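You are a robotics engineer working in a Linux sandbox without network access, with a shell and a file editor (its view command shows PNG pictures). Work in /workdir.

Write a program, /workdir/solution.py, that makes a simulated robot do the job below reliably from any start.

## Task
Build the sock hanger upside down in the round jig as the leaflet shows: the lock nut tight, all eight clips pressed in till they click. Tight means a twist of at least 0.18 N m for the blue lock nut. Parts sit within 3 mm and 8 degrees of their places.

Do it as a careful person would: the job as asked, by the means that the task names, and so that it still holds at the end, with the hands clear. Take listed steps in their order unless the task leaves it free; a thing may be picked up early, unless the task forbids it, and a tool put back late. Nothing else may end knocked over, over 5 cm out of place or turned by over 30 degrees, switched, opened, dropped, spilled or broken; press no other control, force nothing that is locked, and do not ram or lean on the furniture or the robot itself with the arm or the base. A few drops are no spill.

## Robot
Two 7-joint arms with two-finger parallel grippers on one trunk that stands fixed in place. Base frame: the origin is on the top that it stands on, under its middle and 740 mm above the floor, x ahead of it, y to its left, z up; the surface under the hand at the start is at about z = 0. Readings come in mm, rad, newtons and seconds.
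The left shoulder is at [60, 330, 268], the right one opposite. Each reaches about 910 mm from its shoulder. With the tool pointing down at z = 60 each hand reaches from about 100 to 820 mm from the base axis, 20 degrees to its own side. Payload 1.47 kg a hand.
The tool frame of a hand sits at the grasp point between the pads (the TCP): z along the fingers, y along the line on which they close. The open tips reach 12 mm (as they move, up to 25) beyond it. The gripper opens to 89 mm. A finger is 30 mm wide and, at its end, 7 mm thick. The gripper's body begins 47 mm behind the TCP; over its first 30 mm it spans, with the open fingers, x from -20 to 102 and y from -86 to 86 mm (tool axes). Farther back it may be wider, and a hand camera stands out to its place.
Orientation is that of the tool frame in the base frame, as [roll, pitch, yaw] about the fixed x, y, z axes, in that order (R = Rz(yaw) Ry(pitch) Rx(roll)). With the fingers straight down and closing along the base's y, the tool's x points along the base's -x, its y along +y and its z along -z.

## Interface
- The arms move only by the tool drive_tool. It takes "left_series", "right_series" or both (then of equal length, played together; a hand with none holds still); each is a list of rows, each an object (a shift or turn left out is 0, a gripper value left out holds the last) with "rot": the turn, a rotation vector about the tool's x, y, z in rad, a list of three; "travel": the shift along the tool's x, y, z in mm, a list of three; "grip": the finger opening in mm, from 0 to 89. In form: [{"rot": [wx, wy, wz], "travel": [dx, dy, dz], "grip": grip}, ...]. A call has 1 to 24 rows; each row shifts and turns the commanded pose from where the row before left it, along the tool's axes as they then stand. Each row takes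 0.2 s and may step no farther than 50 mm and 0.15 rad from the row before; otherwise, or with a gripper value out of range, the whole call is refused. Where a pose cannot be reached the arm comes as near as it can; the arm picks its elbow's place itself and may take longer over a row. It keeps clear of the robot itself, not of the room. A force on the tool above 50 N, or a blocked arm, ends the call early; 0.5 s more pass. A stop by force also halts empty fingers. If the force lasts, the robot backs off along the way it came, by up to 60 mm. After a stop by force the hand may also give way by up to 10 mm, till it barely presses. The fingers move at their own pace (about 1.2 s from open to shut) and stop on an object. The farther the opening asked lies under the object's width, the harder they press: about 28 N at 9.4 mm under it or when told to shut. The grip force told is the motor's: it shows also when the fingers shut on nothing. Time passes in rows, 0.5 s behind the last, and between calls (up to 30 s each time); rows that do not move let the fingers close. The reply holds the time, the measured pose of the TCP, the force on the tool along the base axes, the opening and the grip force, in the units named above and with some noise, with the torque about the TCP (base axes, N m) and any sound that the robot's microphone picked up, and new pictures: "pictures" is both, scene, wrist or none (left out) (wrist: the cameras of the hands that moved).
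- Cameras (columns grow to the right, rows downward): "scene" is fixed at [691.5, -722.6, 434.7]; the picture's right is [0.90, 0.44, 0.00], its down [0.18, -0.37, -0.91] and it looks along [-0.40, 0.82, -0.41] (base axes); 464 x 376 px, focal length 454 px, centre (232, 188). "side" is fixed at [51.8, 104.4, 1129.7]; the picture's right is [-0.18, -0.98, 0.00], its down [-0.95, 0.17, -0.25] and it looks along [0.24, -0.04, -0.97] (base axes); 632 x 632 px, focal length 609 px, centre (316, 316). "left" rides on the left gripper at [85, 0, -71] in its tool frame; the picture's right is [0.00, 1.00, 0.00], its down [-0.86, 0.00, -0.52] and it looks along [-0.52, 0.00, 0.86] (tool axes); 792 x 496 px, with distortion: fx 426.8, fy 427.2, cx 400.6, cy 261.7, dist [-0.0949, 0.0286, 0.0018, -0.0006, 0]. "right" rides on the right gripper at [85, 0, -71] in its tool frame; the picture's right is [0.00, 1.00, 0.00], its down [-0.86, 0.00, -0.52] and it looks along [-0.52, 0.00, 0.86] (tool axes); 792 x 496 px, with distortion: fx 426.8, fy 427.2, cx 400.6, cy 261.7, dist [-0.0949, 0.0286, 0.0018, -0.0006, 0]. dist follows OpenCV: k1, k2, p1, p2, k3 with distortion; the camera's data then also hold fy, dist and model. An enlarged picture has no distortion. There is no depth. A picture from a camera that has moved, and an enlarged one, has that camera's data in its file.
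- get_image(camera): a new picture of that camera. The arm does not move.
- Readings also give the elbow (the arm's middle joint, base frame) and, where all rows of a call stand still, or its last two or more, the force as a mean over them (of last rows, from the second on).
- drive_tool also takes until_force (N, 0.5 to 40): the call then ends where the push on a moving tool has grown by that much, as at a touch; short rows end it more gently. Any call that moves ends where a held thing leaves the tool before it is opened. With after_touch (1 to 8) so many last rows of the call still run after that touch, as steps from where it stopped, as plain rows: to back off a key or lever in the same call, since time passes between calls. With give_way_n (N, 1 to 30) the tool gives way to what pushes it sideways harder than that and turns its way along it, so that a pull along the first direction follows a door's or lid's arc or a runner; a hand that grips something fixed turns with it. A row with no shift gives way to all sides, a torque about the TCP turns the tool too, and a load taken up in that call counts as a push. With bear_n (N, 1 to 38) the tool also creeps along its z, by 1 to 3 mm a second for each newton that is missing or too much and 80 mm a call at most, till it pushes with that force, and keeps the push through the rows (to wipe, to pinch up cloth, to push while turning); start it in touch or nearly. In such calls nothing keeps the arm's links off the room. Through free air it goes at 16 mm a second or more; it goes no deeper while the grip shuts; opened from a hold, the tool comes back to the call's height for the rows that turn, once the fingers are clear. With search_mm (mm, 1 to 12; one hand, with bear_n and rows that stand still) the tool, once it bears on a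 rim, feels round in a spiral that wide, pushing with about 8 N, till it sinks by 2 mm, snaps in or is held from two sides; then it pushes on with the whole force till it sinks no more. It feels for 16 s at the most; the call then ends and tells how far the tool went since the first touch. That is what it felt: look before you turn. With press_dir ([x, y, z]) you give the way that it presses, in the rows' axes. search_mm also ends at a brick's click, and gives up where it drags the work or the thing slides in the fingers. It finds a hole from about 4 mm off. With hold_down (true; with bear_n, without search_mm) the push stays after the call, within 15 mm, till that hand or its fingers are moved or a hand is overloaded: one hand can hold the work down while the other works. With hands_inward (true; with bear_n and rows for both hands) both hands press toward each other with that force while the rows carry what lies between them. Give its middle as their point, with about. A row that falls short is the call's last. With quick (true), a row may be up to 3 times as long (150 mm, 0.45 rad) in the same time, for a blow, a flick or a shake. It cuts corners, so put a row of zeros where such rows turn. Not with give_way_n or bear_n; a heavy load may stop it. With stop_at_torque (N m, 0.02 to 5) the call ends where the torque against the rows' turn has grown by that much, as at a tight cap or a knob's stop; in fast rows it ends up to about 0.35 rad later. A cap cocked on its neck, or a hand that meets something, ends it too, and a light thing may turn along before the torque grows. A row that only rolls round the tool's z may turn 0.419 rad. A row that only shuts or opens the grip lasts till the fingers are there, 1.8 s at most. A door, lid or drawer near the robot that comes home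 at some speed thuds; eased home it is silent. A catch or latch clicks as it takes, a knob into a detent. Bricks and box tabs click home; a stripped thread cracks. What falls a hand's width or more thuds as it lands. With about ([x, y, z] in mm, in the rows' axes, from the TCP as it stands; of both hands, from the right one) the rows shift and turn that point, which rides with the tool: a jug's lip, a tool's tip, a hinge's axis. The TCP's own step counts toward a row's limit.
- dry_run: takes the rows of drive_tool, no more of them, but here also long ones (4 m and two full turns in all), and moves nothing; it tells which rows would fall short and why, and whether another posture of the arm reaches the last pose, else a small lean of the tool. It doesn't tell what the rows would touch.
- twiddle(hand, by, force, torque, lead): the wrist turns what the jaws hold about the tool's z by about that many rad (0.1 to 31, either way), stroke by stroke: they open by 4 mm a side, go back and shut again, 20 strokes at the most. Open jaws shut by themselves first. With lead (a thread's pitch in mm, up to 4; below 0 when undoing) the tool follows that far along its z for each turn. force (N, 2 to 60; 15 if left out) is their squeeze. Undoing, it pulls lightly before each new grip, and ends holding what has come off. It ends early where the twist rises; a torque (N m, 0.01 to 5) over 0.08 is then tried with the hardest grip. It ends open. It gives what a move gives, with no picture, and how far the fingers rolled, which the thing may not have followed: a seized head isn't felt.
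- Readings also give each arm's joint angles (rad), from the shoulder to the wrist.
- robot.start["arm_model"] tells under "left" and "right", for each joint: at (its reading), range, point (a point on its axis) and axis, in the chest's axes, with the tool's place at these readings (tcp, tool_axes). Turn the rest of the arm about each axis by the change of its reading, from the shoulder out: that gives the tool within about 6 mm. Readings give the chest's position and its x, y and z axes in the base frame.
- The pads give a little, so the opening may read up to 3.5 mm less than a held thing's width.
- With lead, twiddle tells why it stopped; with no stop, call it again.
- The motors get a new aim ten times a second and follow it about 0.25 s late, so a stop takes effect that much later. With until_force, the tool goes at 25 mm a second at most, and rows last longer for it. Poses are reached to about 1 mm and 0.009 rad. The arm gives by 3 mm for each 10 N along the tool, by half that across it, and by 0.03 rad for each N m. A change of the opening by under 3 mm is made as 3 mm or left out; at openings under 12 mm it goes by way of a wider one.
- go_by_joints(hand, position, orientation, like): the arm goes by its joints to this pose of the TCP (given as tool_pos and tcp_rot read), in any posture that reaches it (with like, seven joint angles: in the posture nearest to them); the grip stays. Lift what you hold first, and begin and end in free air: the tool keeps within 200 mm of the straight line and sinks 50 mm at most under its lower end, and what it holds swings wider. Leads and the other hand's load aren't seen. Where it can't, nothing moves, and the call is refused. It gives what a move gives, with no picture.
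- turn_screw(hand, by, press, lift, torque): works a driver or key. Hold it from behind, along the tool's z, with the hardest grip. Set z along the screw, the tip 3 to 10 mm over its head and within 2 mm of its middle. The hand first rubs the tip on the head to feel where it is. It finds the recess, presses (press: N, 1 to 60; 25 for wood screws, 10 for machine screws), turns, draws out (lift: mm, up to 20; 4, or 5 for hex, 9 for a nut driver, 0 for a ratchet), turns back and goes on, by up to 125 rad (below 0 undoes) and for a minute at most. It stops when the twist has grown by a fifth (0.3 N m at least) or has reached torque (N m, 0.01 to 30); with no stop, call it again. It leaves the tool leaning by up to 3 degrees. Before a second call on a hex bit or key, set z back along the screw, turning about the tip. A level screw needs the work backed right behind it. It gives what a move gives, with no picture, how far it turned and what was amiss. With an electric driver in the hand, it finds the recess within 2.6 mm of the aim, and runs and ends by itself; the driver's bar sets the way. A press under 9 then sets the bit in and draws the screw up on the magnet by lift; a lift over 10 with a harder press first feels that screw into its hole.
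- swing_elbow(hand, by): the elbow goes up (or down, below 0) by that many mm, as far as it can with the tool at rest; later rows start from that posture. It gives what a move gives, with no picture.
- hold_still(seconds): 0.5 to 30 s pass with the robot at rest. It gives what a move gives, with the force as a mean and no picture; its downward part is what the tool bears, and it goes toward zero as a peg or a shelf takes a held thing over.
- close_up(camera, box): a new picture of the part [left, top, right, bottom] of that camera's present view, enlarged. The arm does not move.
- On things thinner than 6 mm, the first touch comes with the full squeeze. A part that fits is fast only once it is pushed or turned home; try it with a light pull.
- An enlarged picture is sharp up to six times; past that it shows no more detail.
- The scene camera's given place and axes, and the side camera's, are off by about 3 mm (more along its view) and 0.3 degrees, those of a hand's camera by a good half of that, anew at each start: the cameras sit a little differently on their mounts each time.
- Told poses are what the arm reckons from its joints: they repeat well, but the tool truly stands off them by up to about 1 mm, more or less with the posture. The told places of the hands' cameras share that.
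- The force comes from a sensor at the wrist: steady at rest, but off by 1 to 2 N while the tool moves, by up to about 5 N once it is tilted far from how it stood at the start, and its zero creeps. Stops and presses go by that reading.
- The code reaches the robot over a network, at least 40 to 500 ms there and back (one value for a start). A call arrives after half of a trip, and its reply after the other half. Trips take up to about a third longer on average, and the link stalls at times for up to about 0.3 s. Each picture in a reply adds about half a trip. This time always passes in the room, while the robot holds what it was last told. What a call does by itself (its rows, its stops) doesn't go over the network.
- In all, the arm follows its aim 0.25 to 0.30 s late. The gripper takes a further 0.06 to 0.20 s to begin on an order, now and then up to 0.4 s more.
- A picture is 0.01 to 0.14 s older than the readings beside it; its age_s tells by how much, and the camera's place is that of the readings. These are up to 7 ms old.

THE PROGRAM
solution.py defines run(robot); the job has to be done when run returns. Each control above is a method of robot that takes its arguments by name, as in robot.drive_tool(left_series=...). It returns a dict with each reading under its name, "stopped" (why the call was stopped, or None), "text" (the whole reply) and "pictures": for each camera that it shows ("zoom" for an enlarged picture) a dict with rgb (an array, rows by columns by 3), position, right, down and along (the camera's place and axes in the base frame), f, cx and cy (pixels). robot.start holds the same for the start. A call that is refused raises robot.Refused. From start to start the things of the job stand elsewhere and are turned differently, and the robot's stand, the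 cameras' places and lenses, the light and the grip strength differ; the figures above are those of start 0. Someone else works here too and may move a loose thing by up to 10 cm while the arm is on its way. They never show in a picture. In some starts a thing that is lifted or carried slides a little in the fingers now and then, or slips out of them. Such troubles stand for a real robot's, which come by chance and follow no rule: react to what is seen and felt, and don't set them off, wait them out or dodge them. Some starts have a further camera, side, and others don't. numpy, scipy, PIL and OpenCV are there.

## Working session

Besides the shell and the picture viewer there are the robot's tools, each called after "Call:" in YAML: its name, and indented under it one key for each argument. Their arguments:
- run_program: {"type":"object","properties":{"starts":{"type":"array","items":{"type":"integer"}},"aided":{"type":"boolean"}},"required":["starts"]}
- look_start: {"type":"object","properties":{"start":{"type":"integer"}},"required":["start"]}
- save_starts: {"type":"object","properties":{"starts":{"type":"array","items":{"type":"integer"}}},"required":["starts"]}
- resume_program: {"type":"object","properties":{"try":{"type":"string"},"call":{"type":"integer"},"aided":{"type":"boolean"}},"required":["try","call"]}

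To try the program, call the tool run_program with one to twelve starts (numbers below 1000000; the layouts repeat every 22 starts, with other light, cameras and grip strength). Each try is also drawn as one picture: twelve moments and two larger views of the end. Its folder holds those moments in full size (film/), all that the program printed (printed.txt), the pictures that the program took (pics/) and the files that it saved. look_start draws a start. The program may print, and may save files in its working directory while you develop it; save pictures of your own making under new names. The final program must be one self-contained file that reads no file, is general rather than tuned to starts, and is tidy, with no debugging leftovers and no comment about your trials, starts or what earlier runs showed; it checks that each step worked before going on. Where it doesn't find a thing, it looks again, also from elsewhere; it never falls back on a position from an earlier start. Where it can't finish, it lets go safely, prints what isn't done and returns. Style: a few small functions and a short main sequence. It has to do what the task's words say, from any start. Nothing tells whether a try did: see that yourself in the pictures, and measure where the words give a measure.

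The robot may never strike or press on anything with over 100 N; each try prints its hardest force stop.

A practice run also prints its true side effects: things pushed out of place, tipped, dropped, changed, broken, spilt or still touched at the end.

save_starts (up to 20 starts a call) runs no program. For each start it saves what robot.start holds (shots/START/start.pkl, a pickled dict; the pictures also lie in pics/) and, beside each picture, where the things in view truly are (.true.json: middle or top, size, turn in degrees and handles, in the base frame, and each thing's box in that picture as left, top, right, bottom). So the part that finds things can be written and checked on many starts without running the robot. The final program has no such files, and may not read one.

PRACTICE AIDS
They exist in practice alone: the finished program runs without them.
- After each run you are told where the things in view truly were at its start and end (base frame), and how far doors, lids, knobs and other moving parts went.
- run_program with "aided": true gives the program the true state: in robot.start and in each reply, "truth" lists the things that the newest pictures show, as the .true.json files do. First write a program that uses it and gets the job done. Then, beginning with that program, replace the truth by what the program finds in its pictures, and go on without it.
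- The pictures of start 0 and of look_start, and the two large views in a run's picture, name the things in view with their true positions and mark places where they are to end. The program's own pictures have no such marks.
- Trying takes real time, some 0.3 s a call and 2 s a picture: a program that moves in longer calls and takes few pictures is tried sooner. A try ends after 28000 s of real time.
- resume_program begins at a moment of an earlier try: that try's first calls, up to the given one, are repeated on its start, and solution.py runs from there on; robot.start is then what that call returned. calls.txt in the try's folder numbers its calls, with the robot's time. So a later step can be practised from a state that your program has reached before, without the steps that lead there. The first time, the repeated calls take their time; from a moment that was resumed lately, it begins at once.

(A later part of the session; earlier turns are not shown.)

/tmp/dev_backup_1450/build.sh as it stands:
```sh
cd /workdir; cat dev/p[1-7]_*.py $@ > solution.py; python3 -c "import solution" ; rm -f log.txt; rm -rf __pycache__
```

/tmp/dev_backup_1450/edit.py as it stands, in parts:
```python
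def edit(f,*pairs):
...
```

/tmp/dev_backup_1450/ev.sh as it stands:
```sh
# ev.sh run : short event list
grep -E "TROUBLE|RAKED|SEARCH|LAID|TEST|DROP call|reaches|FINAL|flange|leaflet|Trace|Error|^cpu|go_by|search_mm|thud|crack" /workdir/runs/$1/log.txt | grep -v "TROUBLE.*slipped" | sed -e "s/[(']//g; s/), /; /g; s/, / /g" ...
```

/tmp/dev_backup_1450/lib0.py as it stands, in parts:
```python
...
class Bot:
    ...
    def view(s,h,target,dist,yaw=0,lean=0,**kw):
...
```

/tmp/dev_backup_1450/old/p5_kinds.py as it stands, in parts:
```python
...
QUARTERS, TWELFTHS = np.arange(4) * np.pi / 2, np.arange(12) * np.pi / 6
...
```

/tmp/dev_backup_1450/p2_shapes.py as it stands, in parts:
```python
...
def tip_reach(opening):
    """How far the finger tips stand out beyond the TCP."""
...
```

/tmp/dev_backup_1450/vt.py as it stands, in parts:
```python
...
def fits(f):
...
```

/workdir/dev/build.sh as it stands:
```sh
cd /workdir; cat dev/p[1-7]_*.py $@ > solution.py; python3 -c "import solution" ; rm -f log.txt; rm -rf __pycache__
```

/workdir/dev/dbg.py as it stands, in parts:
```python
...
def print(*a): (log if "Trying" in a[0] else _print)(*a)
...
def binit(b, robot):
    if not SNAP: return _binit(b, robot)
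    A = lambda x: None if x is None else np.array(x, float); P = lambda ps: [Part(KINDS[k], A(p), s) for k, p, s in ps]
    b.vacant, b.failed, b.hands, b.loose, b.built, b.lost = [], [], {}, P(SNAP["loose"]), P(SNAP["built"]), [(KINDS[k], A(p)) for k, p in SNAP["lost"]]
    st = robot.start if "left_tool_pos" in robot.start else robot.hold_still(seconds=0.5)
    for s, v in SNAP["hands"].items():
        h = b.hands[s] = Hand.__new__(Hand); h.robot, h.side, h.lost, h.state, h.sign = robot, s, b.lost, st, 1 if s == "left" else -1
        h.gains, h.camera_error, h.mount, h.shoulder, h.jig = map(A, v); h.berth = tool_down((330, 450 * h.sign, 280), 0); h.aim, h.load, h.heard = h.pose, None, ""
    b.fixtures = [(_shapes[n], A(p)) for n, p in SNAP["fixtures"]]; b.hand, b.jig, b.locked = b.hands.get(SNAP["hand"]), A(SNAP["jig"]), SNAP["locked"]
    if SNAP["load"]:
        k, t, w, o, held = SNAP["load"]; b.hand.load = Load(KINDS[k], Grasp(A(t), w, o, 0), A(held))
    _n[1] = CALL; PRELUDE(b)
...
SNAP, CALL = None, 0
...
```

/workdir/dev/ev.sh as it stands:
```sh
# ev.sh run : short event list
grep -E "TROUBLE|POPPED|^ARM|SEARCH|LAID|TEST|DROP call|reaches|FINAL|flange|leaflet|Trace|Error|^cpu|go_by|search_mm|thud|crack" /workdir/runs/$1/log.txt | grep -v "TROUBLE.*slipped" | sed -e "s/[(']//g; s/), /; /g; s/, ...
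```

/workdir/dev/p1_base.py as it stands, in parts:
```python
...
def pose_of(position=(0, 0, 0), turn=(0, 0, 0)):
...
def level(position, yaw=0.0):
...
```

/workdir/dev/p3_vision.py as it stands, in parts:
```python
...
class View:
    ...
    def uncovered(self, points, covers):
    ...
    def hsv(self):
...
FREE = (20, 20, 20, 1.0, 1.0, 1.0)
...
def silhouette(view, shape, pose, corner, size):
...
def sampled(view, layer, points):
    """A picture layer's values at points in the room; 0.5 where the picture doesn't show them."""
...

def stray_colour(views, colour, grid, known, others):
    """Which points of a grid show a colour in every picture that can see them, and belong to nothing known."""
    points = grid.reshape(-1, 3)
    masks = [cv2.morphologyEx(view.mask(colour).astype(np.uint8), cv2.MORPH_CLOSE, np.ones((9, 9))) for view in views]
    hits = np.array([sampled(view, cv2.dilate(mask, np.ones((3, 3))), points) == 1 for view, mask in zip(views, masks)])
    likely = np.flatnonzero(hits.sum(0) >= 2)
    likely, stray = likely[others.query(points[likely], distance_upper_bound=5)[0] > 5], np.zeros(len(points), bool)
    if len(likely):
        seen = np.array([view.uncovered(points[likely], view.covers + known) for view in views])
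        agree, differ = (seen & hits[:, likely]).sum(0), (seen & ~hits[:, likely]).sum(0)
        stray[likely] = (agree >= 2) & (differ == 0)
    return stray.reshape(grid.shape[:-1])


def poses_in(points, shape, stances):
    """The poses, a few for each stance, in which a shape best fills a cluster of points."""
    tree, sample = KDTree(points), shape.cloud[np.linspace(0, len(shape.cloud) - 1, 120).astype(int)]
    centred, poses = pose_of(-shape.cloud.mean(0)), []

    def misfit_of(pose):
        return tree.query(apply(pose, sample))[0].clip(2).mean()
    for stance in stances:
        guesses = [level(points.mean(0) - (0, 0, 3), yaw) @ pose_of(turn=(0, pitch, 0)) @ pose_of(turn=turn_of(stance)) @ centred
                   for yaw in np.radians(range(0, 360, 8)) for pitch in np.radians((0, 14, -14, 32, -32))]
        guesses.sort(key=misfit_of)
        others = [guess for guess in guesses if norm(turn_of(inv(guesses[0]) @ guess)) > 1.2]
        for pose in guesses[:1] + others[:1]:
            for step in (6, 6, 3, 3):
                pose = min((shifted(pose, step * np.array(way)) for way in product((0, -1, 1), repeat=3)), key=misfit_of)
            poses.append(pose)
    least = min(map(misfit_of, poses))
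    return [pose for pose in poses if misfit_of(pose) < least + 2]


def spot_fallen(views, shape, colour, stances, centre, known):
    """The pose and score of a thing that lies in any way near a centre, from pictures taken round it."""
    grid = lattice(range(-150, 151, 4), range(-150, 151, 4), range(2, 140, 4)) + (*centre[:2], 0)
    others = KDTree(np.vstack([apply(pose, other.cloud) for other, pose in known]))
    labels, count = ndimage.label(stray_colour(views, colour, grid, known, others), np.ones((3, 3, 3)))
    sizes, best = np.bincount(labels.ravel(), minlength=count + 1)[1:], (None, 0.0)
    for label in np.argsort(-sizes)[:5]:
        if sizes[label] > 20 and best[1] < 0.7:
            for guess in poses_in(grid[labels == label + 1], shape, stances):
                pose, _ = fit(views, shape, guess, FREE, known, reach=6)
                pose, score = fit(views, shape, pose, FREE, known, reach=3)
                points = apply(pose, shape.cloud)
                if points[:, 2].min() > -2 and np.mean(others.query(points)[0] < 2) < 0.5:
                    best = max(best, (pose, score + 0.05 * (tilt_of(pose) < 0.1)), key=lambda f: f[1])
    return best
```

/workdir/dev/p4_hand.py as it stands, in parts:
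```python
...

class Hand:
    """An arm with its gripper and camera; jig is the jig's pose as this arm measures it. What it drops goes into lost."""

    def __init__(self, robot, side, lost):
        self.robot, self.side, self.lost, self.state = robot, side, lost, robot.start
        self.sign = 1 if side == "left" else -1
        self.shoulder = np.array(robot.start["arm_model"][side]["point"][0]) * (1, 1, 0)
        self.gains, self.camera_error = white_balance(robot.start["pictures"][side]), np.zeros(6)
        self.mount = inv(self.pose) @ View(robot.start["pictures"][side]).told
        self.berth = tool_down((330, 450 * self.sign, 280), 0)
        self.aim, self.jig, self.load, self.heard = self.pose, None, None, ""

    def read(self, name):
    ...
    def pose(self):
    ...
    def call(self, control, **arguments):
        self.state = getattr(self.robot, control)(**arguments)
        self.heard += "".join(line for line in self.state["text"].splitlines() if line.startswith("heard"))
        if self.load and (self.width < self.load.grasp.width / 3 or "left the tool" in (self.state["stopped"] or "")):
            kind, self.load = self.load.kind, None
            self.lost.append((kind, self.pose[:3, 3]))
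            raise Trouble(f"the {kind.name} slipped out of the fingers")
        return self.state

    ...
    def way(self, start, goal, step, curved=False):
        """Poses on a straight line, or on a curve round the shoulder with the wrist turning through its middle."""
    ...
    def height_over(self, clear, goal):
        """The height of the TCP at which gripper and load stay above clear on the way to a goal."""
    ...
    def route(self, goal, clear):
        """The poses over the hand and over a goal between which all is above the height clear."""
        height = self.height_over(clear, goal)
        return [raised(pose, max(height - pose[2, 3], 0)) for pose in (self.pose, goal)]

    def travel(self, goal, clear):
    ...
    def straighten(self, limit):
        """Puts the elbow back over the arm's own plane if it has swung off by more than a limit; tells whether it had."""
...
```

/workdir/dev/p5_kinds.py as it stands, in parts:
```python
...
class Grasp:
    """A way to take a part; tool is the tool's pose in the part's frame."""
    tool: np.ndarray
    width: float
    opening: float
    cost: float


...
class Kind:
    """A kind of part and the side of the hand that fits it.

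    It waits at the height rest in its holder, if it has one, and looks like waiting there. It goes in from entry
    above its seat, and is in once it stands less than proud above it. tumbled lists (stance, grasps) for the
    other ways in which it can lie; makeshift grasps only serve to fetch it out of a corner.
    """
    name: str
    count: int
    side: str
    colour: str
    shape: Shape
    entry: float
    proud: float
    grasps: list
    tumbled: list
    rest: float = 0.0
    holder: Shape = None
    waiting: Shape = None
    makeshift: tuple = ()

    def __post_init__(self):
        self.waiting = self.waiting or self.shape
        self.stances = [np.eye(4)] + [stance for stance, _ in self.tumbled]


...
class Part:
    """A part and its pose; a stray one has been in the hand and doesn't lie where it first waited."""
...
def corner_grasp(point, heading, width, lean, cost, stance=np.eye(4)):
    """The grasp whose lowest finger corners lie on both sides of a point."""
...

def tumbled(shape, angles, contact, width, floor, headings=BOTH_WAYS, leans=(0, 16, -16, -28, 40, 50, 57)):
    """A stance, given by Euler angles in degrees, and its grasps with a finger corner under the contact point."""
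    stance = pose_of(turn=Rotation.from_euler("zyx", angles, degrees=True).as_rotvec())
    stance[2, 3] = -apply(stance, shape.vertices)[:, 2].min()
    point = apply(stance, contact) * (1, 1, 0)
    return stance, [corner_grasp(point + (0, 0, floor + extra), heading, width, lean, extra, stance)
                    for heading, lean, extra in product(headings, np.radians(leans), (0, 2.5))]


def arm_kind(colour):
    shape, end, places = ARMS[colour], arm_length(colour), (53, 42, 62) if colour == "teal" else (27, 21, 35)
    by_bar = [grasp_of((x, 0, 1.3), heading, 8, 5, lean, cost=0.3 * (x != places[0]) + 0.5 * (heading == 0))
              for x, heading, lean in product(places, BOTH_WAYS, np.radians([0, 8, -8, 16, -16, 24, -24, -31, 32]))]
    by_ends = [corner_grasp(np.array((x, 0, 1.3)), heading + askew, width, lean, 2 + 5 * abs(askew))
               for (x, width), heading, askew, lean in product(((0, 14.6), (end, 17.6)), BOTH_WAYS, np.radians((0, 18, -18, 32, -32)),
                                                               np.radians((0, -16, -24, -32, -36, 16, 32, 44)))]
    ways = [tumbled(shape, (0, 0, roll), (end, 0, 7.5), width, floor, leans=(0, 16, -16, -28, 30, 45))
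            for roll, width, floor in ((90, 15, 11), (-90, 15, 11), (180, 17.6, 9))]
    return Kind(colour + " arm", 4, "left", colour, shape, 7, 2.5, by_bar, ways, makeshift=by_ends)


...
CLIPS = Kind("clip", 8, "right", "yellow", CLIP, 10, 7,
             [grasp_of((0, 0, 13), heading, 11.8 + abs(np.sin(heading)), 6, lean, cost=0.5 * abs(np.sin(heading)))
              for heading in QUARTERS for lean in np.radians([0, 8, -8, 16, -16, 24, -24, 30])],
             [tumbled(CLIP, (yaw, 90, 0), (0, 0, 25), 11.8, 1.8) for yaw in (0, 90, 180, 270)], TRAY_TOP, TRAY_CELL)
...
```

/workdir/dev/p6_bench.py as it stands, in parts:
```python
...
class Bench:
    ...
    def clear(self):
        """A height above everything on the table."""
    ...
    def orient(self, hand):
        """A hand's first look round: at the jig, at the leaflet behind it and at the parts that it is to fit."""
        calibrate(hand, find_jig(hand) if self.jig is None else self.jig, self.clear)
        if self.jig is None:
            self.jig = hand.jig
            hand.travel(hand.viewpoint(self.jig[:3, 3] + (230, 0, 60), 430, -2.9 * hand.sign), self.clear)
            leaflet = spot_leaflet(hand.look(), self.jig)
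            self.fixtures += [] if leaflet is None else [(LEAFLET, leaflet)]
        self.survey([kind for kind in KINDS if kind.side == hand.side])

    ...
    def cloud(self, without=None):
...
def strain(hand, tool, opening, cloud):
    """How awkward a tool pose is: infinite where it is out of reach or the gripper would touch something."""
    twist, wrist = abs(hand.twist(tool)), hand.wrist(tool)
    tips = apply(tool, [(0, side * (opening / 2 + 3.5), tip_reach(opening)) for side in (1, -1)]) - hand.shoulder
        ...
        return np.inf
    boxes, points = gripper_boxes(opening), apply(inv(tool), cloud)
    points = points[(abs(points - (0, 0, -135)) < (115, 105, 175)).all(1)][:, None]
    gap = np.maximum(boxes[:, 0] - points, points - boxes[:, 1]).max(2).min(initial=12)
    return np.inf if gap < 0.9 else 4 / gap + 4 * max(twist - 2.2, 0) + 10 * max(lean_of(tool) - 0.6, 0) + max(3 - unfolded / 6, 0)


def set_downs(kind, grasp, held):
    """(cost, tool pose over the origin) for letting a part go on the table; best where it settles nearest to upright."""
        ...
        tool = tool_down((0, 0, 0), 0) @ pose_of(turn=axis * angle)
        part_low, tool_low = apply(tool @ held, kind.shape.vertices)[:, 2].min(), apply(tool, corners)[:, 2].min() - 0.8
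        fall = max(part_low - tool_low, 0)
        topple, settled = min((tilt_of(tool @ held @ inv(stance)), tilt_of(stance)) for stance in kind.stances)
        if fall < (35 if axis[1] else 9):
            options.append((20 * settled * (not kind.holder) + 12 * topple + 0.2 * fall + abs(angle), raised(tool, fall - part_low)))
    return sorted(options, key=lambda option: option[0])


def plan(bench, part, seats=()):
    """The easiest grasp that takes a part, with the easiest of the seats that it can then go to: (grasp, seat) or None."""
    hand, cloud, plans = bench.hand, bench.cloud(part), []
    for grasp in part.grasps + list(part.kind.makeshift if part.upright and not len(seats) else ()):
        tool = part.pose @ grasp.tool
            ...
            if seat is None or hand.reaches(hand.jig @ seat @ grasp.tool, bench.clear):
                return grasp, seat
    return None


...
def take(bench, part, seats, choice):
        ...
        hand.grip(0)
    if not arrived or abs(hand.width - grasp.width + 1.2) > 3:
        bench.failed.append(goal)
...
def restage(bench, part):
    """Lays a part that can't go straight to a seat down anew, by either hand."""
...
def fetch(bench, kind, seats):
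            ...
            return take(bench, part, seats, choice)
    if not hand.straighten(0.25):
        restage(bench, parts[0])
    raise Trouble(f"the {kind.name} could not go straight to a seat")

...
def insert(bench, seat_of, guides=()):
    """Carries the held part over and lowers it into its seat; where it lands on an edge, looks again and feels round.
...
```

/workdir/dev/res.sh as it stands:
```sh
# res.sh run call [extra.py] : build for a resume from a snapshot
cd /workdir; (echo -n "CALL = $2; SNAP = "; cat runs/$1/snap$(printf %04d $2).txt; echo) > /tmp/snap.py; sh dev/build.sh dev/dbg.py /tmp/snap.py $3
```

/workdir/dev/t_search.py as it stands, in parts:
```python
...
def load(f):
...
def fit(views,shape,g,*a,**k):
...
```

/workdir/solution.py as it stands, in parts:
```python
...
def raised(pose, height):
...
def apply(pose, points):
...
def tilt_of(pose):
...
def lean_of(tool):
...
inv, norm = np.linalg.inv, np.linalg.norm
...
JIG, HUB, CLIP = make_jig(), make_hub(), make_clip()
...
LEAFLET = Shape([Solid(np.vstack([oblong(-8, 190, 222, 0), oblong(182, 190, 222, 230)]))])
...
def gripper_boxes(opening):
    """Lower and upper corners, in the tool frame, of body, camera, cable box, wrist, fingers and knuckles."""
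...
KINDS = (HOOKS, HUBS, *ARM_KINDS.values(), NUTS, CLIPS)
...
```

```bash
cd /workdir; cat > /tmp/ed3.py <<'EOF'
exec(open('/workdir/dev/edit.py').read())
edit('p3_vision.py',
 (('''def stray_colour(''','''def poses_in('''),'''def colour_votes(view, colour, jig, points):
    """1 for the points that show a colour, -1 for those that don't, and 0 where glare may have changed it."""
    mask = cv2.morphologyEx(view.mask(colour).astype(np.uint8), cv2.MORPH_CLOSE, np.ones((9, 9)))
    plain = (view.hsv[1] < 0.18) | (silhouette(view, JIG, jig, 0, tuple(view.size)) > 0)
    return sampled(view, np.where(cv2.dilate(mask, np.ones((3, 3))), 1, -1.0 * plain), points)


def stray_colour(views, colour, grid, known, others):
    """Which points of a grid show a colour in the pictures that can see them, and belong to nothing known."""
    points = grid.reshape(-1, 3)
    votes = np.array([colour_votes(view, colour, known[0][1], points) for view in views])
    likely = np.flatnonzero((votes == 1).sum(0) >= 2)
    likely, stray = likely[others.query(points[likely], distance_upper_bound=5)[0] > 5], np.zeros(len(points), bool)
    if len(likely):
        votes = votes[:, likely] * np.array([view.uncovered(points[likely], view.covers + known) for view in views])
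        stray[likely] = ((votes == 1).sum(0) >= 2) & (votes >= 0).all(0)
    return stray.reshape(grid.shape[:-1])


'''))
edit('p4_hand.py',
 ('''        self.aim, self.jig, self.load, self.heard = self.pose, None, None, ""
''','''        self.aim, self.jig, self.load, self.heard, self.tall = self.pose, None, None, "", np.zeros((0, 3))
'''),
 ('''        """The poses over the hand and over a goal between which all is above the height clear."""
        height = self.height_over(clear, goal)
        return [raised(pose, max(height - pose[2, 3], 0)) for pose in (self.pose, goal)]
''','''        """The poses over the hand and over a goal between which it stays above the height clear and off the tall points."""
        for height in self.height_over(clear, goal) + np.arange(0, 161, 40):
            ends = [raised(pose, max(height - pose[2, 3], 0)) for pose in (self.pose, goal)]
            if all(gap_round(pose, self.width, self.tall) > 10 for pose in self.way(*ends, 40, curved=True)):
                break
        return ends
'''),
 ('''class Hand:''','''def gap_round(tool, opening, cloud):
    """How near the gripper comes to some points, up to 12 mm."""
    boxes, points = gripper_boxes(opening), apply(inv(tool), cloud)
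    points = points[(abs(points - (0, 0, -135)) < (115, 105, 175)).all(1)][:, None]
    return np.maximum(boxes[:, 0] - points, points - boxes[:, 1]).max(2).min(initial=12)


class Hand:'''))
edit('p6_bench.py',
 (('''    boxes, points = gripper_boxes(opening), apply(inv(tool), cloud)''','''    return np.inf if gap < 0.9'''),'''    gap = gap_round(tool, opening, cloud)
'''),
 ('''            self.fixtures += [] if leaflet is None else [(LEAFLET, leaflet)]
''','''            if leaflet is not None:
                self.fixtures.append((LEAFLET, leaflet))
                for each in self.hands.values():
                    each.tall = apply(leaflet, LEAFLET.cloud[::5])
'''),
 ('''        if fall < (35 if axis[1] else 9):''','''        if fall < (35 if axis[1] else 1.5):'''),
 ('''                return grasp, seat
    return None
''','''                return grasp, seat
    return plan(bench, part, seats) if plans and hand.straighten(0.25) else None
'''),
 ('''    if not hand.straighten(0.25):
        restage(bench, parts[0])
''','''    restage(bench, parts[0])
'''))
edit('dbg.py',('''h.aim, h.load, h.heard = h.pose, None, ""''','''h.aim, h.load, h.heard = h.pose, None, ""
        h.tall = np.vstack([apply(A(p), LEAFLET.cloud[::5]) for n, p in SNAP["fixtures"] if n == "LEAFLET"] + [np.zeros((0, 3))])'''))
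EOF
python3 /tmp/ed3.py; sh dev/build.sh dev/dbg.py; python3 dev/t_search.py 041_start4 026_start31 026_start4 026_start38 020_start14 2>&1 | cut -c1-120; python3 - <<'EOF'
import sys; sys.path.insert(0,'/workdir'); import os; os.chdir('/tmp')
from solution import *
print(len(LEAFLET.cloud))
for k in KINDS:
  for st,gs in k.tumbled:
    out=[]
    for g in gs:
        o=set_downs(k,g,inv(g.tool))
        if o:
            p=o[0][1]@inv(g.tool); out.append((round(4*o[0][0]+g.cost,1),round(np.degrees(lean_of(st@g.tool))),round(np.degrees(lean_of(o[0][1]))),round(np.degrees(tilt_of(p))),round(apply(p,k.shape.vertices)[:,2].min(),1), 'roll' if abs(o[0][1][2,1])>.1 else 'pitch'))
    import builtins; builtins.print(k.name,round(np.degrees(tilt_of(st))),sorted(set(out))[:4])
EOF
```

```text
041_start4/v006 NUT was 0.85 now 0.85 [360.52 239.02  11.22] tilt 0 cpu 2.6
041_start4/v010 teal was 0.72 now 0.72 [ 377.87 -125.07   73.1 ] tilt 7 cpu 8.0
041_start4/v014 teal was 0.75 now 0.75 [446.74 -58.67  85.79] tilt 1 cpu 5.1
041_start4/v018 orange was 0.72 now 0.72 [410.88 -14.33  82.22] tilt 66 cpu 6.0
041_start4/v022 orange was 0.75 now 0.75 [316.89 -79.19  73.87] tilt 12 cpu 6.1
041_start4/v026 teal was 0.95 now 0.95 [360.93 398.88   8.14] tilt 0 cpu 3.4
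041_start4/v030 orange was 0.81 now 0.81 [475.64 302.06   8.69] tilt 89 cpu 3.2
041_start4/v034 orange was 0.93 now 0.92 [239.62 279.83   8.31] tilt 1 cpu 3.2
041_start4/v040 orange was 0.32 now 0.74 [485.74 306.58   8.73] tilt 90 cpu 3.0
041_start4/v044 orange was 0.32 now 0.86 [485.61 306.66   8.97] tilt 90 cpu 2.8
041_start4/v048 orange was 0.84 now 0.84 [485.8  306.25   8.26] tilt 91 cpu 2.8
041_start4/v054 orange was 0.32 now 0.78 [486.4  304.96   8.56] tilt 89 cpu 2.6
041_start4/v058 orange was 0.29 now 0.85 [486.4  305.16   8.63] tilt 90 cpu 3.2
041_start4/v062 orange was 0.83 now 0.83 [486.37 304.92   7.97] tilt 91 cpu 2.7
041_start4/v066 teal was 0.95 now 0.95 [482.1  187.67   7.77] tilt 1 cpu 2.8
041_start4/v070 orange was 0.81 now 0.81 [448.25 343.27   8.43] tilt 90 cpu 2.8
041_start4/v074 orange was 0.80 now 0.80 [447.6  346.88   8.95] tilt 90 cpu 3.2
041_start4/v078 orange was 0.83 now 0.83 [447.72 346.     8.8 ] tilt 90 cpu 3.2
041_start4/v082 orange was 0.82 now 0.82 [449.09 344.97   8.81] tilt 91 cpu 3.2
041_start4/v086 orange was 0.80 now 0.80 [449.97 341.77   9.  ] tilt 90 cpu 3.2
041_start4/v090 orange was 0.76 now 0.76 [447.62 345.34   8.81] tilt 90 cpu 3.2
041_start4/v094 orange was 0.79 now 0.79 [448.52 345.92   8.64] tilt 90 cpu 3.2
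041_start4/v098 orange was 0.79 now 0.79 [447.4  343.44   8.25] tilt 90 cpu 3.1
041_start4/v102 orange was 0.90 now 0.90 [467.95 269.57   8.82] tilt 88 cpu 3.2
041_start4/v106 orange was 0.79 now 0.79 [449.09 345.7    8.57] tilt 90 cpu 3.3
026_start31/v032 orange was 0.90 now 0.90 [425.08 432.54   7.43] tilt 0 cpu 3.3
026_start31/v049 teal was 0.96 now 0.96 [359.42 438.68   7.46] tilt 0 cpu 3.4
026_start31/v059 CLIP was 0.81 now 0.81 [ 399.29 -201.3    25.83] tilt 0 cpu 1.6
026_start4/v043 teal was 0.93 now 0.93 [365.56 244.14   8.24] tilt 1 cpu 3.4
026_start4/v057 CLIP was 0.82 now 0.81 [ 297.4  -121.06   97.29] tilt 1 cpu 2.0
026_start4/v062 CLIP was 0.82 now 0.35 [ 296.19 -120.72   97.17] tilt 4 cpu 7.4
026_start4/v067 CLIP was 0.81 now 0.84 [ 296.34 -119.81   97.6 ] tilt 0 cpu 1.5
026_start4/v072 CLIP was 0.84 now 0.87 [ 297.01 -119.41   97.17] tilt 0 cpu 1.4
026_start4/v077 CLIP was 0.69 now 0.69 [ 254.56 -144.13    6.44] tilt 95 cpu 12.2
026_start4/v081 CLIP was 0.75 now 0.75 [ 254.55 -144.81    6.88] tilt 95 cpu 3.5
026_start4/v085 CLIP was 0.69 now 0.68 [ 254.63 -144.82    6.95] tilt 94 cpu 11.2
026_start38/v044 teal was 0.91 now 0.91 [319.45 400.98   7.56] tilt 1 cpu 2.8
020_start14/v030 orange was 0.68 now 0.68 [350.86 464.86   8.07] tilt 1 cpu 10.3
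020_start14/v034 orange was 0.57 now 0.44 [385.92 424.95   4.4 ] tilt 172 cpu 10.4
020_start14/v047 orange was 0.16 now 0.19 [499.72  61.7   84.06] tilt 58 cpu 12.5
020_start14/v056 orange was 0.22 now 0.20 [614.72  88.13 112.64] tilt 100 cpu 20.3
020_start14/v060 orange was 0.25 now 0.25 [554.29 -85.49 133.04] tilt 156 cpu 13.4
020_start14/v064 orange was 0.16 now 0.28 [621.76 249.22  39.06] tilt 139 cpu 22.7
020_start14/v068 orange was 0.33 now 0.24 [469.86 -81.4   48.15] tilt 64 cpu 28.0
020_start14/v072 orange was 0.22 now 0.15 [ 211.81 -193.25   88.94] tilt 145 cpu 15.4
020_start14/v076 orange was 0.00 now 0.00  cpu 0.4
020_start14/v080 orange was 0.15 now 0.16 [380.74 212.77 123.13] tilt 88 cpu 43.3
020_start14/v084 orange was 0.14 now 0.20 [236.61 130.37  65.14] tilt 127 cpu 33.9
020_start14/v088 orange was 0.00 now 0.00  cpu 0.4
020_start14/v092 orange was 0.30 now 0.30 [412.84 239.3  125.78] tilt 33 cpu 13.3
020_start14/v096 orange was 0.35 now 0.35 [ 47.72  94.76 109.26] tilt 48 cpu 21.0
020_start14/v100 orange was 0.20 now 0.27 [  15.59 -278.15   80.13] tilt 143 cpu 17.1
020_start14/v104 orange was 0.00 now 0.00  cpu 0.4
020_start14/v113 orange was 0.65 now 0.65 [441.91 551.82   8.64] tilt 1 cpu 3.2
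020_start14/v125 teal was 0.40 now 0.95 [169.97 321.37   7.27] tilt 3 cpu 3.3
020_start14/v130 teal was 0.30 now 0.90 [170.11 321.26   7.9 ] tilt 4 cpu 3.3
020_start14/v135 teal was 0.00 now 0.91 [170.11 321.3    7.68] tilt 3 cpu 3.3
020_start14/v140 teal was 0.21 now 0.94 [170.07 321.34   7.46] tilt 3 cpu 3.3
020_start14/v145 teal was 0.19 now 0.94 [170.14 321.23   7.57] tilt 3 cpu 3.2
020_start14/v150 teal was 0.38 now 0.90 [169.98 321.12   7.59] tilt 4 cpu 2.9
020_start14/v155 teal was 0.00 now 0.93 [169.97 321.13   7.44] tilt 3 cpu 3.1Traceback (most recent call last):
  File "<stdin>", line 3, in <module>
  File "/workdir/solution.py", line 1567, in print
    def print(*a): (log if "Trying" in a[0] else _print)(*a)
                           ^^^^^^^^^^^^^^^^
TypeError: argument of type 'int' is not iterable
```

```bash
cd /workdir; sed -i 's/if "Trying" in a\[0\] else/if "Trying" in str(a[0]) else/' dev/dbg.py; sh dev/build.sh dev/dbg.py; V=1 python3 dev/t_search.py 026_start4:62 | grep -v "reach': 3" | cut -c16-190 | head -12; cat > dev/t_down.py <<'EOF'
import sys; sys.path.insert(0,'/workdir'); import os; os.chdir('/tmp')
from solution import *
print(len(LEAFLET.cloud))
for k in KINDS:
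  for st,gs in k.tumbled:
    out=[]
    for g in gs:
        o=set_downs(k,g,inv(g.tool))
        if o:
            p=o[0][1]@inv(g.tool); out.append((round(float(4*o[0][0]+g.cost),1),round(np.degrees(lean_of(st@g.tool))),round(np.degrees(lean_of(o[0][1]))),round(np.degrees(tilt_of(p))),round(float(apply(p,k.shape.vertices)[:,2].min()),1), 'roll' if abs(o[0][1][2,1])>.1 else 'pitch'))
    print(k.name,round(np.degrees(tilt_of(st))),sorted(set(out))[:4])
EOF
python3 dev/t_down.py
```

```text
} [ 296.22 -120.31  107.92] x [0.03 1.   0.  ] z [0. 0. 1.] -> 0.29 [ 296.27 -120.63   97.18] x [0.02 1.   0.07] z [-0.   -0.07  1.  ]
} [ 296.22 -120.31  107.92] x [-0.1  -0.99  0.  ] z [0. 0. 1.] -> 0.29 [ 296.27 -120.63   97.15] x [-0.02 -1.   -0.07] z [-0.   -0.07  1.  ]
} [ 297.88 -125.42  101.21] x [ 0.16 -0.5   0.85] z [ 0.26 -0.81 -0.53] -> 0.18 [ 298.48 -127.51  102.84] x [ 0.46 -0.46  0.76] z [ 0.24 -0.76 -0.61]
} [ 290.87 -246.15   55.55] x [ 0.82 -0.51  0.24] z [-0.21  0.13  0.97] -> 0.21 [ 291.44 -259.65   36.96] x [ 0.81 -0.57  0.12] z [-0.12  0.03  0.99]
} [ 290.82 -246.24   49.55] x [-0.86  0.46 -0.24] z [-0.21  0.11  0.97] -> 0.49 [ 291.12 -260.53   31.23] x [-0.88  0.48 -0.03] z [-0.02  0.03  1.  ]
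} [ 284.12 -245.12   67.75] x [-0.5   0.18 -0.85] z [-0.8   0.29  0.53] -> 0.12 [ 285.37 -245.73   65.44] x [-0.49  0.56 -0.67] z [-0.45  0.5   0.74]
} [ 290.74 -246.82   67.03] x [-0.45  0.28 -0.85] z [ 0.72 -0.45 -0.53] -> 0.13 [ 284.68 -246.18   64.98] x [-0.45  0.57 -0.69] z [ 0.36 -0.59 -0.72]
} [ 284.12 -245.12   67.75] x [-0.34 -0.94 -0.  ] z [-0.8   0.29  0.53] -> 0.14 [ 284.43 -244.87   67.41] x [-0.68 -0.73  0.01] z [-0.53  0.5   0.68]
} [ 284.12 -245.12   67.75] x [ 0.5  -0.18  0.85] z [-0.8   0.29  0.53] -> 0.12 [ 285.37 -245.73   65.44] x [ 0.49 -0.56  0.67] z [-0.45  0.5   0.74]
} [ 290.74 -246.82   67.03] x [ 0.45 -0.28  0.85] z [ 0.72 -0.45 -0.53] -> 0.15 [ 284.62 -246.25   64.92] x [ 0.43 -0.57  0.7 ] z [ 0.37 -0.59 -0.71]
} [ 284.12 -245.12   67.75] x [0.34 0.94 0.  ] z [-0.8   0.29  0.53] -> 0.14 [ 284.43 -244.87   67.41] x [ 0.68  0.73 -0.01] z [-0.53  0.5   0.68]
} [ 290.74 -246.82   67.03] x [-0.53 -0.85  0.  ] z [ 0.72 -0.45 -0.53] -> 0.14 [ 285.01 -246.14   65.59] x [-0.69 -0.7   0.18] z [ 0.43 -0.59 -0.68]
22121
hook 79 [(0.0, 0, 0, 79, -0.0, 'pitch'), (2.5, 0, 0, 79, -0.0, 'pitch'), (3.2, 16, 16, 79, -0.0, 'pitch'), (5.5, 28, 28, 79, 0.0, 'pitch')]
hook 79 [(0.0, 0, 0, 79, -0.0, 'pitch'), (2.5, 0, 0, 79, -0.0, 'pitch'), (3.2, 16, 16, 79, -0.0, 'pitch'), (5.5, 28, 28, 79, 0.0, 'pitch')]
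hub 180 [(76.6, 57, 44, 79, 1.3, 'pitch'), (79.5, 57, 44, 79, 1.8, 'pitch'), (83.0, 50, 44, 86, 2.6, 'pitch'), (85.6, 50, 44, 86, 2.8, 'pitch')]
hub 90 [(17.7, 57, 32, 1, 10.4, 'pitch'), (20.1, 57, 32, 1, 10.3, 'pitch'), (20.5, 50, 36, 4, 11.1, 'pitch'), (22.9, 50, 36, 4, 10.9, 'pitch')]
teal arm 90 [(28.3, 16, 64, 26, -0.0, 'roll'), (29.8, 28, 64, 26, -0.0, 'roll'), (30.0, 30, 64, 26, -0.0, 'roll'), (30.8, 16, 64, 26, -0.0, 'roll')]
teal arm 90 [(28.3, 16, 64, 26, -0.0, 'roll'), (29.8, 28, 64, 26, -0.0, 'roll'), (30.0, 30, 64, 26, -0.0, 'roll'), (30.8, 16, 64, 26, -0.0, 'roll')]
teal arm 180 [(69.3, 45, 64, 71, -0.0, 'pitch'), (71.8, 45, 64, 71, -0.0, 'pitch'), (80.3, 30, 64, 86, 0.0, 'pitch'), (81.7, 28, 64, 88, 0.0, 'pitch')]
orange arm 90 [(29.3, 16, 64, 26, 1.2, 'roll'), (29.8, 28, 64, 26, -0.0, 'roll'), (30.0, 30, 64, 26, -0.0, 'roll'), (31.0, 16, 64, 26, 0.2, 'roll')]
orange arm 90 [(29.3, 16, 64, 26, 1.2, 'roll'), (29.8, 28, 64, 26, -0.0, 'roll'), (30.0, 30, 64, 26, -0.0, 'roll'), (31.0, 16, 64, 26, 0.2, 'roll')]
orange arm 180 [(69.3, 45, 64, 71, -0.0, 'pitch'), (71.9, 45, 64, 71, 0.1, 'pitch'), (80.3, 30, 64, 86, 0.0, 'pitch'), (81.7, 28, 64, 88, 0.0, 'pitch')]
lock nut 180 [(78.2, 57, 44, 79, 3.3, 'pitch'), (81.0, 57, 44, 79, 3.7, 'pitch'), (82.0, 57, 48, 75, 11.9, 'pitch'), (83.9, 50, 40, 90, -0.0, 'pitch')]
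lock nut 127 [(37.5, 57, 36, 34, 0.3, 'pitch'), (40.1, 57, 36, 34, 0.4, 'pitch'), (42.6, 50, 36, 41, 0.0, 'pitch'), (45.1, 50, 36, 41, -0.0, 'pitch')]
clip 90 [(0.0, 0, 0, 90, 0.0, 'pitch'), (2.5, 0, 0, 90, 0.0, 'pitch'), (3.2, 16, 16, 90, 0.0, 'pitch'), (5.5, 28, 28, 90, -0.0, 'pitch')]
clip 90 [(0.0, 0, 0, 90, 0.0, 'pitch'), (2.5, 0, 0, 90, 0.0, 'pitch'), (3.2, 16, 16, 90, 0.0, 'pitch'), (5.5, 28, 28, 90, 0.0, 'pitch')]
clip 90 [(0.0, 0, 0, 90, -0.0, 'pitch'), (2.5, 0, 0, 90, -0.0, 'pitch'), (3.2, 16, 16, 90, -0.0, 'pitch'), (5.5, 28, 28, 90, -0.0, 'pitch')]
clip 90 [(0.0, 0, 0, 90, -0.0, 'pitch'), (2.5, 0, 0, 90, -0.0, 'pitch'), (3.2, 16, 16, 90, -0.0, 'pitch'), (5.5, 28, 28, 90, -0.0, 'pitch')]
```

```bash
cd /workdir; cat > /tmp/ed4.py <<'EOF'
exec(open('/workdir/dev/edit.py').read())
edit('p3_vision.py',
 ('''    sizes, best = np.bincount(labels.ravel(), minlength=count + 1)[1:], (None, 0.0)
    for label in np.argsort(-sizes)[:5]:
        if sizes[label] > 20 and best[1] < 0.7:
            for guess in poses_in(grid[labels == label + 1], shape, stances):
                pose, _ = fit(views, shape, guess, FREE, known, reach=6)
                pose, score = fit(views, shape, pose, FREE, known, reach=3)
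                points = apply(pose, shape.cloud)
                if points[:, 2].min() > -2 and np.mean(others.query(points)[0] < 2) < 0.5:
                    best = max(best, (pose, score + 0.05 * (tilt_of(pose) < 0.1)), key=lambda f: f[1])
    return best
''','''    sizes, fits = np.bincount(labels.ravel(), minlength=count + 1)[1:], [(None, 0.0)]

    def best_with(guesses):
        for guess in guesses:
            pose, _ = fit(views, shape, guess, FREE, known, reach=6)
            pose, score = fit(views, shape, pose, FREE, known, reach=3)
            points = apply(pose, shape.cloud)
            if points[:, 2].min() > -2 and np.mean(others.query(points)[0] < 2) < 0.5:
                fits.append((pose, score + 0.05 * (tilt_of(pose) < 0.1)))
        return max(fits, key=lambda f: f[1])
    for label in np.argsort(-sizes)[:5]:
        if sizes[label] > 20 and best_with([])[1] < 0.7:
            best_with(poses_in(grid[labels == label + 1], shape, stances))
    pose, score = best_with([])
    return best_with([pose @ level((0, 0, 0), spin) for spin in TWELFTHS[1:12 // shape.folds]] if 0.2 < score < 0.7 else [])
'''))
edit('p5_kinds.py',
 ('''    """A way to take a part; tool is the tool's pose in the part's frame."""
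    tool: np.ndarray
    width: float
    opening: float
    cost: float
''','''    """A way to take a part; tool is the tool's pose in the part's frame. The part may measure up to slack less than width."""
    tool: np.ndarray
    width: float
    opening: float
    cost: float
    slack: float = 4.2
'''),
 ('''    other ways in which it can lie; makeshift grasps only serve to fetch it out of a corner.
''','''    other ways in which it can lie.
'''),
 ('''    makeshift: tuple = ()
''',''),
 (('''    by_ends = [''','''    ways = [tumbled(shape'''),''),
 (''', by_bar, ways, makeshift=by_ends)''',''', by_bar, ways)'''),
 ('''def tumbled(shape, angles''','''def pinches(part):
    """Makeshift grasps of a part as it lies, from any side. It may turn as they shut; they only fetch it out of a corner."""
    points, grasps = apply(part.pose, part.kind.shape.cloud), []
    for centre, heading, lean in product(apply(part.pose, part.kind.shape.centres[[0, 1, -1]]), np.arange(20) * np.pi / 10,
                                         np.radians((0, -16, -24, -32, -36, 16, 32, 44, 54))):
        tool = corner_grasp(np.array((*centre[:2], points[:, 2].min() + 1.5)), heading, 0, lean, 0).tool
        x, y, z = apply(inv(tool), points).T
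        across = y[(abs(x) < 16) & (z < tip_reach(0) + 1)]
        if len(across) > 10 and np.ptp(across) < 70:
            width = np.ptp(across)
            tool = tool @ pose_of((0, across.min() + width / 2, tip_reach(0) - tip_reach(width)))
            grasps.append(Grasp(inv(part.pose) @ tool, width, width + 11, 3 + width / 4 + 7 * abs(np.sin(lean)), width - 5))
    return grasps


def tumbled(shape, angles'''))
edit('p4_hand.py', ('''self.width < self.load.grasp.width / 3 or''','''self.width < 3 or'''))
edit('p6_bench.py',
 ('''part.grasps + list(part.kind.makeshift if part.upright and not len(seats) else ()):''','''part.grasps + ([] if len(seats) else pinches(part)):'''),
 ('''    if not arrived or abs(hand.width - grasp.width + 1.2) > 3:''','''    if not arrived or not -1.8 < grasp.width - hand.width < grasp.slack:'''),
 (('''        part_low, tool_low = apply(tool @ held''','''    return sorted(options'''),'''        points = apply(tool @ held, kind.shape.vertices)
        tool = raised(tool, -min(points[:, 2].min(), apply(tool, corners)[:, 2].min() - 0.8))
        topple, settled = min((tilt_of(tool @ held @ inv(stance)), tilt_of(stance)) for stance in kind.stances)
        height = apply(tool @ held, kind.shape.middle)[2]
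        options.append((24 * settled * (not kind.holder) + 12 * topple + (0.25 if axis[1] else 0.7) * height + abs(angle), tool))
'''))
EOF
python3 /tmp/ed4.py; sh dev/build.sh dev/dbg.py; grep -n "def set_downs" -A14 dev/p6_bench.py; python3 dev/t_down.py; python3 dev/t_search.py 026_start4:62 026_start4:77; python3 dev/t_plan.py x | head -18
```

```text
218:def set_downs(kind, grasp, held):
219-    """(cost, tool pose over the origin) for letting a part go on the table; best where it settles nearest to upright."""
220-    options, corners = [], gripper_corners(grasp.width + 5)
221-    for axis, angle in product(np.eye(3)[:2], np.radians(range(-64, 65, 4))):
222-        tool = tool_down((0, 0, 0), 0) @ pose_of(turn=axis * angle)
223-        points = apply(tool @ held, kind.shape.vertices)
224-        tool = raised(tool, -min(points[:, 2].min(), apply(tool, corners)[:, 2].min() - 0.8))
225-        topple, settled = min((tilt_of(tool @ held @ inv(stance)), tilt_of(stance)) for stance in kind.stances)
226-        height = apply(tool @ held, kind.shape.middle)[2]
227-        options.append((24 * settled * (not kind.holder) + 12 * topple + (0.25 if axis[1] else 0.7) * height + abs(angle), tool))
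228-    return sorted(options, key=lambda option: option[0])
229-
230-
231-def plan(bench, part, seats=()):
232-    """The easiest grasp that takes a part, with the easiest of the seats that it can then go to: (grasp, seat) or None."""
22121
hook 79 [(11.8, 0, 0, 79, -0.0, 'pitch'), (14.3, 0, 0, 79, -0.0, 'pitch'), (15.0, 16, 16, 79, -0.0, 'pitch'), (17.3, 28, 28, 79, 0.0, 'pitch')]
hook 79 [(11.8, 0, 0, 79, -0.0, 'pitch'), (14.3, 0, 0, 79, -0.0, 'pitch'), (15.0, 16, 16, 79, -0.0, 'pitch'), (17.3, 28, 28, 79, 0.0, 'pitch')]
hub 180 [(107.3, 57, 44, 79, 1.3, 'pitch'), (110.3, 57, 44, 79, 1.8, 'pitch'), (113.3, 50, 40, 90, 0.0, 'pitch'), (113.4, 50, 44, 86, 2.6, 'pitch')]
hub 90 [(28.7, 57, 32, 1, 10.4, 'pitch'), (31.2, 57, 32, 1, 10.3, 'pitch'), (33.3, 50, 36, 4, 11.1, 'pitch'), (35.6, 50, 36, 4, 10.9, 'pitch')]
teal arm 90 [(69.7, 0, 52, 38, 0.0, 'roll'), (71.2, 0, 52, 38, 1.5, 'roll'), (74.3, 16, 64, 26, -0.0, 'roll'), (76.8, 16, 64, 26, -0.0, 'roll')]
teal arm 90 [(69.7, 0, 52, 38, 0.0, 'roll'), (71.2, 0, 52, 38, 1.5, 'roll'), (74.3, 16, 64, 26, -0.0, 'roll'), (76.8, 16, 64, 26, -0.0, 'roll')]
teal arm 180 [(129.4, 45, 64, 71, -0.0, 'pitch'), (131.9, 45, 64, 71, -0.0, 'pitch'), (141.7, 30, 64, 86, 0.0, 'pitch'), (143.0, 28, 64, 88, 0.0, 'pitch')]
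orange arm 90 [(69.7, 0, 52, 38, 0.0, 'roll'), (71.2, 0, 52, 38, 1.5, 'roll'), (71.2, 16, 64, 26, 0.2, 'roll'), (71.7, 16, 64, 26, 1.2, 'roll')]
orange arm 90 [(69.7, 0, 52, 38, 0.0, 'roll'), (71.2, 0, 52, 38, 1.5, 'roll'), (71.2, 16, 64, 26, 0.2, 'roll'), (71.7, 16, 64, 26, 1.2, 'roll')]
orange arm 180 [(112.4, 45, 64, 71, -0.0, 'pitch'), (115.0, 45, 64, 71, 0.1, 'pitch'), (123.7, 30, 64, 86, 0.0, 'pitch'), (125.0, 28, 64, 88, 0.0, 'pitch')]
lock nut 180 [(107.0, 57, 40, 83, 0.0, 'pitch'), (109.5, 57, 40, 83, 0.0, 'pitch'), (111.2, 50, 40, 90, -0.0, 'pitch'), (113.2, 50, 44, 86, 4.4, 'pitch')]
lock nut 127 [(61.5, 57, 36, 34, 0.3, 'pitch'), (64.2, 57, 36, 34, 0.4, 'pitch'), (68.4, 50, 36, 41, 0.0, 'pitch'), (70.9, 50, 36, 41, -0.0, 'pitch')]
clip 90 [(7.3, 0, 0, 90, 0.0, 'pitch'), (9.8, 0, 0, 90, 0.0, 'pitch'), (10.5, 16, 16, 90, 0.0, 'pitch'), (12.8, 28, 28, 90, -0.0, 'pitch')]
clip 90 [(7.3, 0, 0, 90, 0.0, 'pitch'), (9.8, 0, 0, 90, 0.0, 'pitch'), (10.5, 16, 16, 90, 0.0, 'pitch'), (12.8, 28, 28, 90, 0.0, 'pitch')]
clip 90 [(7.3, 0, 0, 90, -0.0, 'pitch'), (9.8, 0, 0, 90, -0.0, 'pitch'), (10.5, 16, 16, 90, -0.0, 'pitch'), (12.8, 28, 28, 90, -0.0, 'pitch')]
clip 90 [(7.3, 0, 0, 90, -0.0, 'pitch'), (9.8, 0, 0, 90, -0.0, 'pitch'), (10.5, 16, 16, 90, -0.0, 'pitch'), (12.8, 28, 28, 90, -0.0, 'pitch')]
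026_start4/v062 CLIP was 0.82 now 0.82 [ 296.14 -119.9    97.22] tilt 0 cpu 7.8
026_start4/v077 CLIP was 0.69 now 0.69 [ 254.56 -144.13    6.44] tilt 95 cpu 12.0
orange
80 m32 m32 --- --- --- --- m36 m32 m32
90 m32 m32 m32 m36 --- m36 m32 D31 D31
100 m31 m32 m32 m32 m32 m32 D31 D31 D31
110 D31 D31 m32 m32 m32 D32 D31 D31 D31
120 D31 D31 D31 m32 m32 D31 D31 D31 D24
135 D31 D31 D31 D32 m32 D31 D31 D24 D24
150 D24 D31 D31 D32 D31 D31 D24 D24 D16
180 D16 D24 D24 D31 D31 D24 D16 D16 D16
teal
80 m24 m32 m32 m32 m36 m32 m32 m32 m24
90 D31 m24 m32 m32 m32 m32 m32 m24 D31
100 D31 D31 D31 m32 m32 m32 D31 D31 D31
110 D31 D31 D31 m32 m32 m32 D31 D31 D31
120 D31 D31 D31 D32 m32 D31 D31 D31 D24
135 D24 D31 D31 D31 m32 D31 D31 D24 D24
150 D24 D24 D31 D31 D32 D31 D24 D24 D24
180 D16 D16 D24 D24 D31 D24 D16 D16 D16Exception ignored on flushing sys.stdout:
BrokenPipeError: [Errno 32] Broken pipe
```

```bash
cd /workdir; grep -n "^56[2-6] \|^468 " runs/041_start4/calls.txt; wc -l runs/041_start4/calls.txt; grep "964.8\|795.7" runs/041_start4/calls.txt; head -3 runs/041_start4/calls.txt; grep -c dry runs/041_start4/calls.txt;  ls runs/041_start4/ | grep snap | tr '\n' ' '
```

```text
468:468 795.7 s go_by_joints
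562:562 961.6 s drive_tool
563:563 962.8 s drive_tool
564:564 964.8 s go_by_joints
565:565 966.6 s drive_tool
566:566 966.9 s dry_run
1089 runs/041_start4/calls.txt
468 795.7 s go_by_joints
564 964.8 s go_by_joints
1 5.2 s drive_tool
2 6.2 s drive_tool
3 12.3 s drive_tool
170
snap0338.txt snap0359.txt snap0451.txt snap0468.txt snap0481.txt snap0506.txt snap0524.txt snap0560.txt snap0564.txt snap0583.txt snap0646.txt snap0650.txt snap0669.txt snap0722.txt snap0754.txt snap0787.txt snap0804.txt snap0823.txt snap0840.txt snap0859.txt snap0876.txt snap0895.txt snap0912.txt snap0931.txt snap0948.txt snap0967.txt snap0984.txt snap1003.txt snap1020.txt snap1034.txt snap1051.txt snap1070.txt 
```

```bash
cd /workdir; cat > dev/pre_lock.py <<'EOF'
_ad2 = advance
def advance(b):
    if b.locked: b.built += [Part(CLIPS, np.eye(4))] * 8; return
    _ad2(b)
def finish(b): return []
EOF
sed -i 's/"TROUBLE|POPPED/"TROUBLE|leant|POPPED/; s/|go_by|/|/' dev/ev.sh; sh dev/res.sh 041_start4 451 dev/pre_lock.py
```

```text
(no output)
```

Call:
resume_program:
  try: "041_start4"
  call: 451

```text
start 4: the program ran to its end; ended at 1523 s after 341 calls; force stops 0; side effects: none; picture: runs/045_start4/film.png
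truly, at the start (base frame, mm): white hanger hook middle [460.0, -225.0, 50.0], turned -85.0 degrees; grey pinned hub middle [492.0, -349.0, 9.0], turned -104.0 degrees; long teal arm middle [137.0, 177.0, 8.0], turned -120.0 degrees; short orange arm middle [161.0, 335.0, 8.0], turned -110.0 degrees; long teal arm middle [268.0, 112.0, 8.0], turned -99.0 degrees; short orange arm middle [282.0, 368.0, 8.0], turned -113.0 degrees; long teal arm middle [335.0, 143.0, 8.0], turned -105.0 degrees; short orange arm middle [341.0, 308.0, 8.0], turned -88.0 degrees; long teal arm middle [415.0, 204.0, 8.0], turned -65.0 degrees; short orange arm middle [497.0, 255.0, 8.0], turned -104.0 degrees; yellow swivel clip middle [244.0, -245.0, 31.0], turned -108.0 degrees; yellow swivel clip middle [229.0, -289.0, 31.0], turned -108.0 degrees; yellow swivel clip middle [215.0, -332.0, 31.0], turned -108.0 degrees; yellow swivel clip middle [201.0, -376.0, 31.0], turned -108.0 degrees; yellow swivel clip middle [291.0, -261.0, 31.0], turned -108.0 degrees; yellow swivel clip middle [277.0, -304.0, 31.0], turned -108.0 degrees
truly, at the end (base frame, mm): grey pinned hub middle [365.0, -50.0, 71.0], turned -5.0 degrees; long teal arm middle [441.0, -50.0, 80.0], turned 2.0 degrees; short orange arm middle [405.0, -10.0, 80.0], turned 47.0 degrees; long teal arm middle [366.0, 25.0, 80.0], turned 92.0 degrees; short orange arm middle [325.0, -9.0, 80.0], turned 138.0 degrees; long teal arm middle [289.0, -49.0, 80.0], turned -178.0 degrees; short orange arm middle [324.0, -90.0, 80.0], turned -133.0 degrees; long teal arm middle [365.0, -126.0, 80.0], turned -88.0 degrees; short orange arm middle [405.0, -91.0, 80.0], turned -43.0 degrees; yellow swivel clip middle [244.0,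 -245.0, 31.0], turned -108.0 degrees; yellow swivel clip middle [229.0, -289.0, 31.0], turned -108.0 degrees; yellow swivel clip middle [215.0, -332.0, 31.0], turned -108.0 degrees; yellow swivel clip middle [201.0, -376.0, 31.0], turned -108.0 degrees; yellow swivel clip middle [291.0, -261.0, 31.0], turned -108.0 degrees; yellow swivel clip middle [277.0, -304.0, 31.0], turned -108.0 degrees; yellow swivel clip middle [263.0, -348.0, 31.0], turned -108.0 degrees
The sock hanger is built.
```

```bash
cd /workdir; sh dev/ev.sh 045_start4 200; sh dev/build.sh dev/dbg.py
```

```text
SEARCH v001 4 teal [360. 400.   0.] score 0.97 at [360.85 398.84   7.85] tilt 0 cpu 2.78
LAID [480. 320.   0.] lean 56
TROUBLE the orange arm could not go straight to a seat
   reaches False [456.5  363.88 196.66] twist 1.99 lean 0 wrist 398
   reaches False [493.63 377.1  223.61] twist 1.97 lean 0 wrist 436
   reaches False [530.77 390.32 250.56] twist 1.95 lean 0 wrist 475
   reaches False [567.91 403.54 277.52] twist 1.93 lean 0 wrist 513
   reaches False [605.04 416.76 304.47] twist 1.92 lean 0 wrist 552
SEARCH v005 3 orange [480. 320.   0.] score 0.83 at [482.41 284.99   9.39] tilt 90 cpu 2.15
LAID [240. 280.   0.] lean 16
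TROUBLE the orange arm could not go straight to a seat
SEARCH v008 4 orange [240. 280.   0.] score 0.84 at [239.61 280.99   8.35] tilt 1 cpu 2.56
  DROP call 567 973.2 [503.8 296.3  55.2] ] stopped in row 1 left hand): the held thing left the tool; the commanded pose is now the measured one
SEARCH v014 4 orange [503.8 296.3  55.2] score 0.88 at [478.27 252.59   8.34] tilt 1 cpu 2.81
  . l 1090.6 drive 6 {bear_n: 8 search_mm: 5} [328.4 -84.8 100.1] F [ 0.9 -2.6  5.1] T [-0.1  -0.04  0.08] w 8.1 J3 -0.4 the left tool went since the first touch: [-4.8 -1.3 -0.5]
  DROP call 672 1160.4 [391.7  85.9 142.8] ] stopped in row 7 left hand): the held thing left the tool; the commanded pose is now the measured one
SEARCH v025 4 NUT [391.7  85.9 142.8] score 0.92 at [512.79 189.98  11.32] tilt 1 cpu 2.01
ARMS 0:0.7/1.55 1:0.58/1.19 5:0.62/1.49 2:0.71/1.92 4:0.7/2.1 7:0.61/0.75 3:0.56/1.25 6:0.7/1.22
flange -0.58 79.44
cpu 52.43
```

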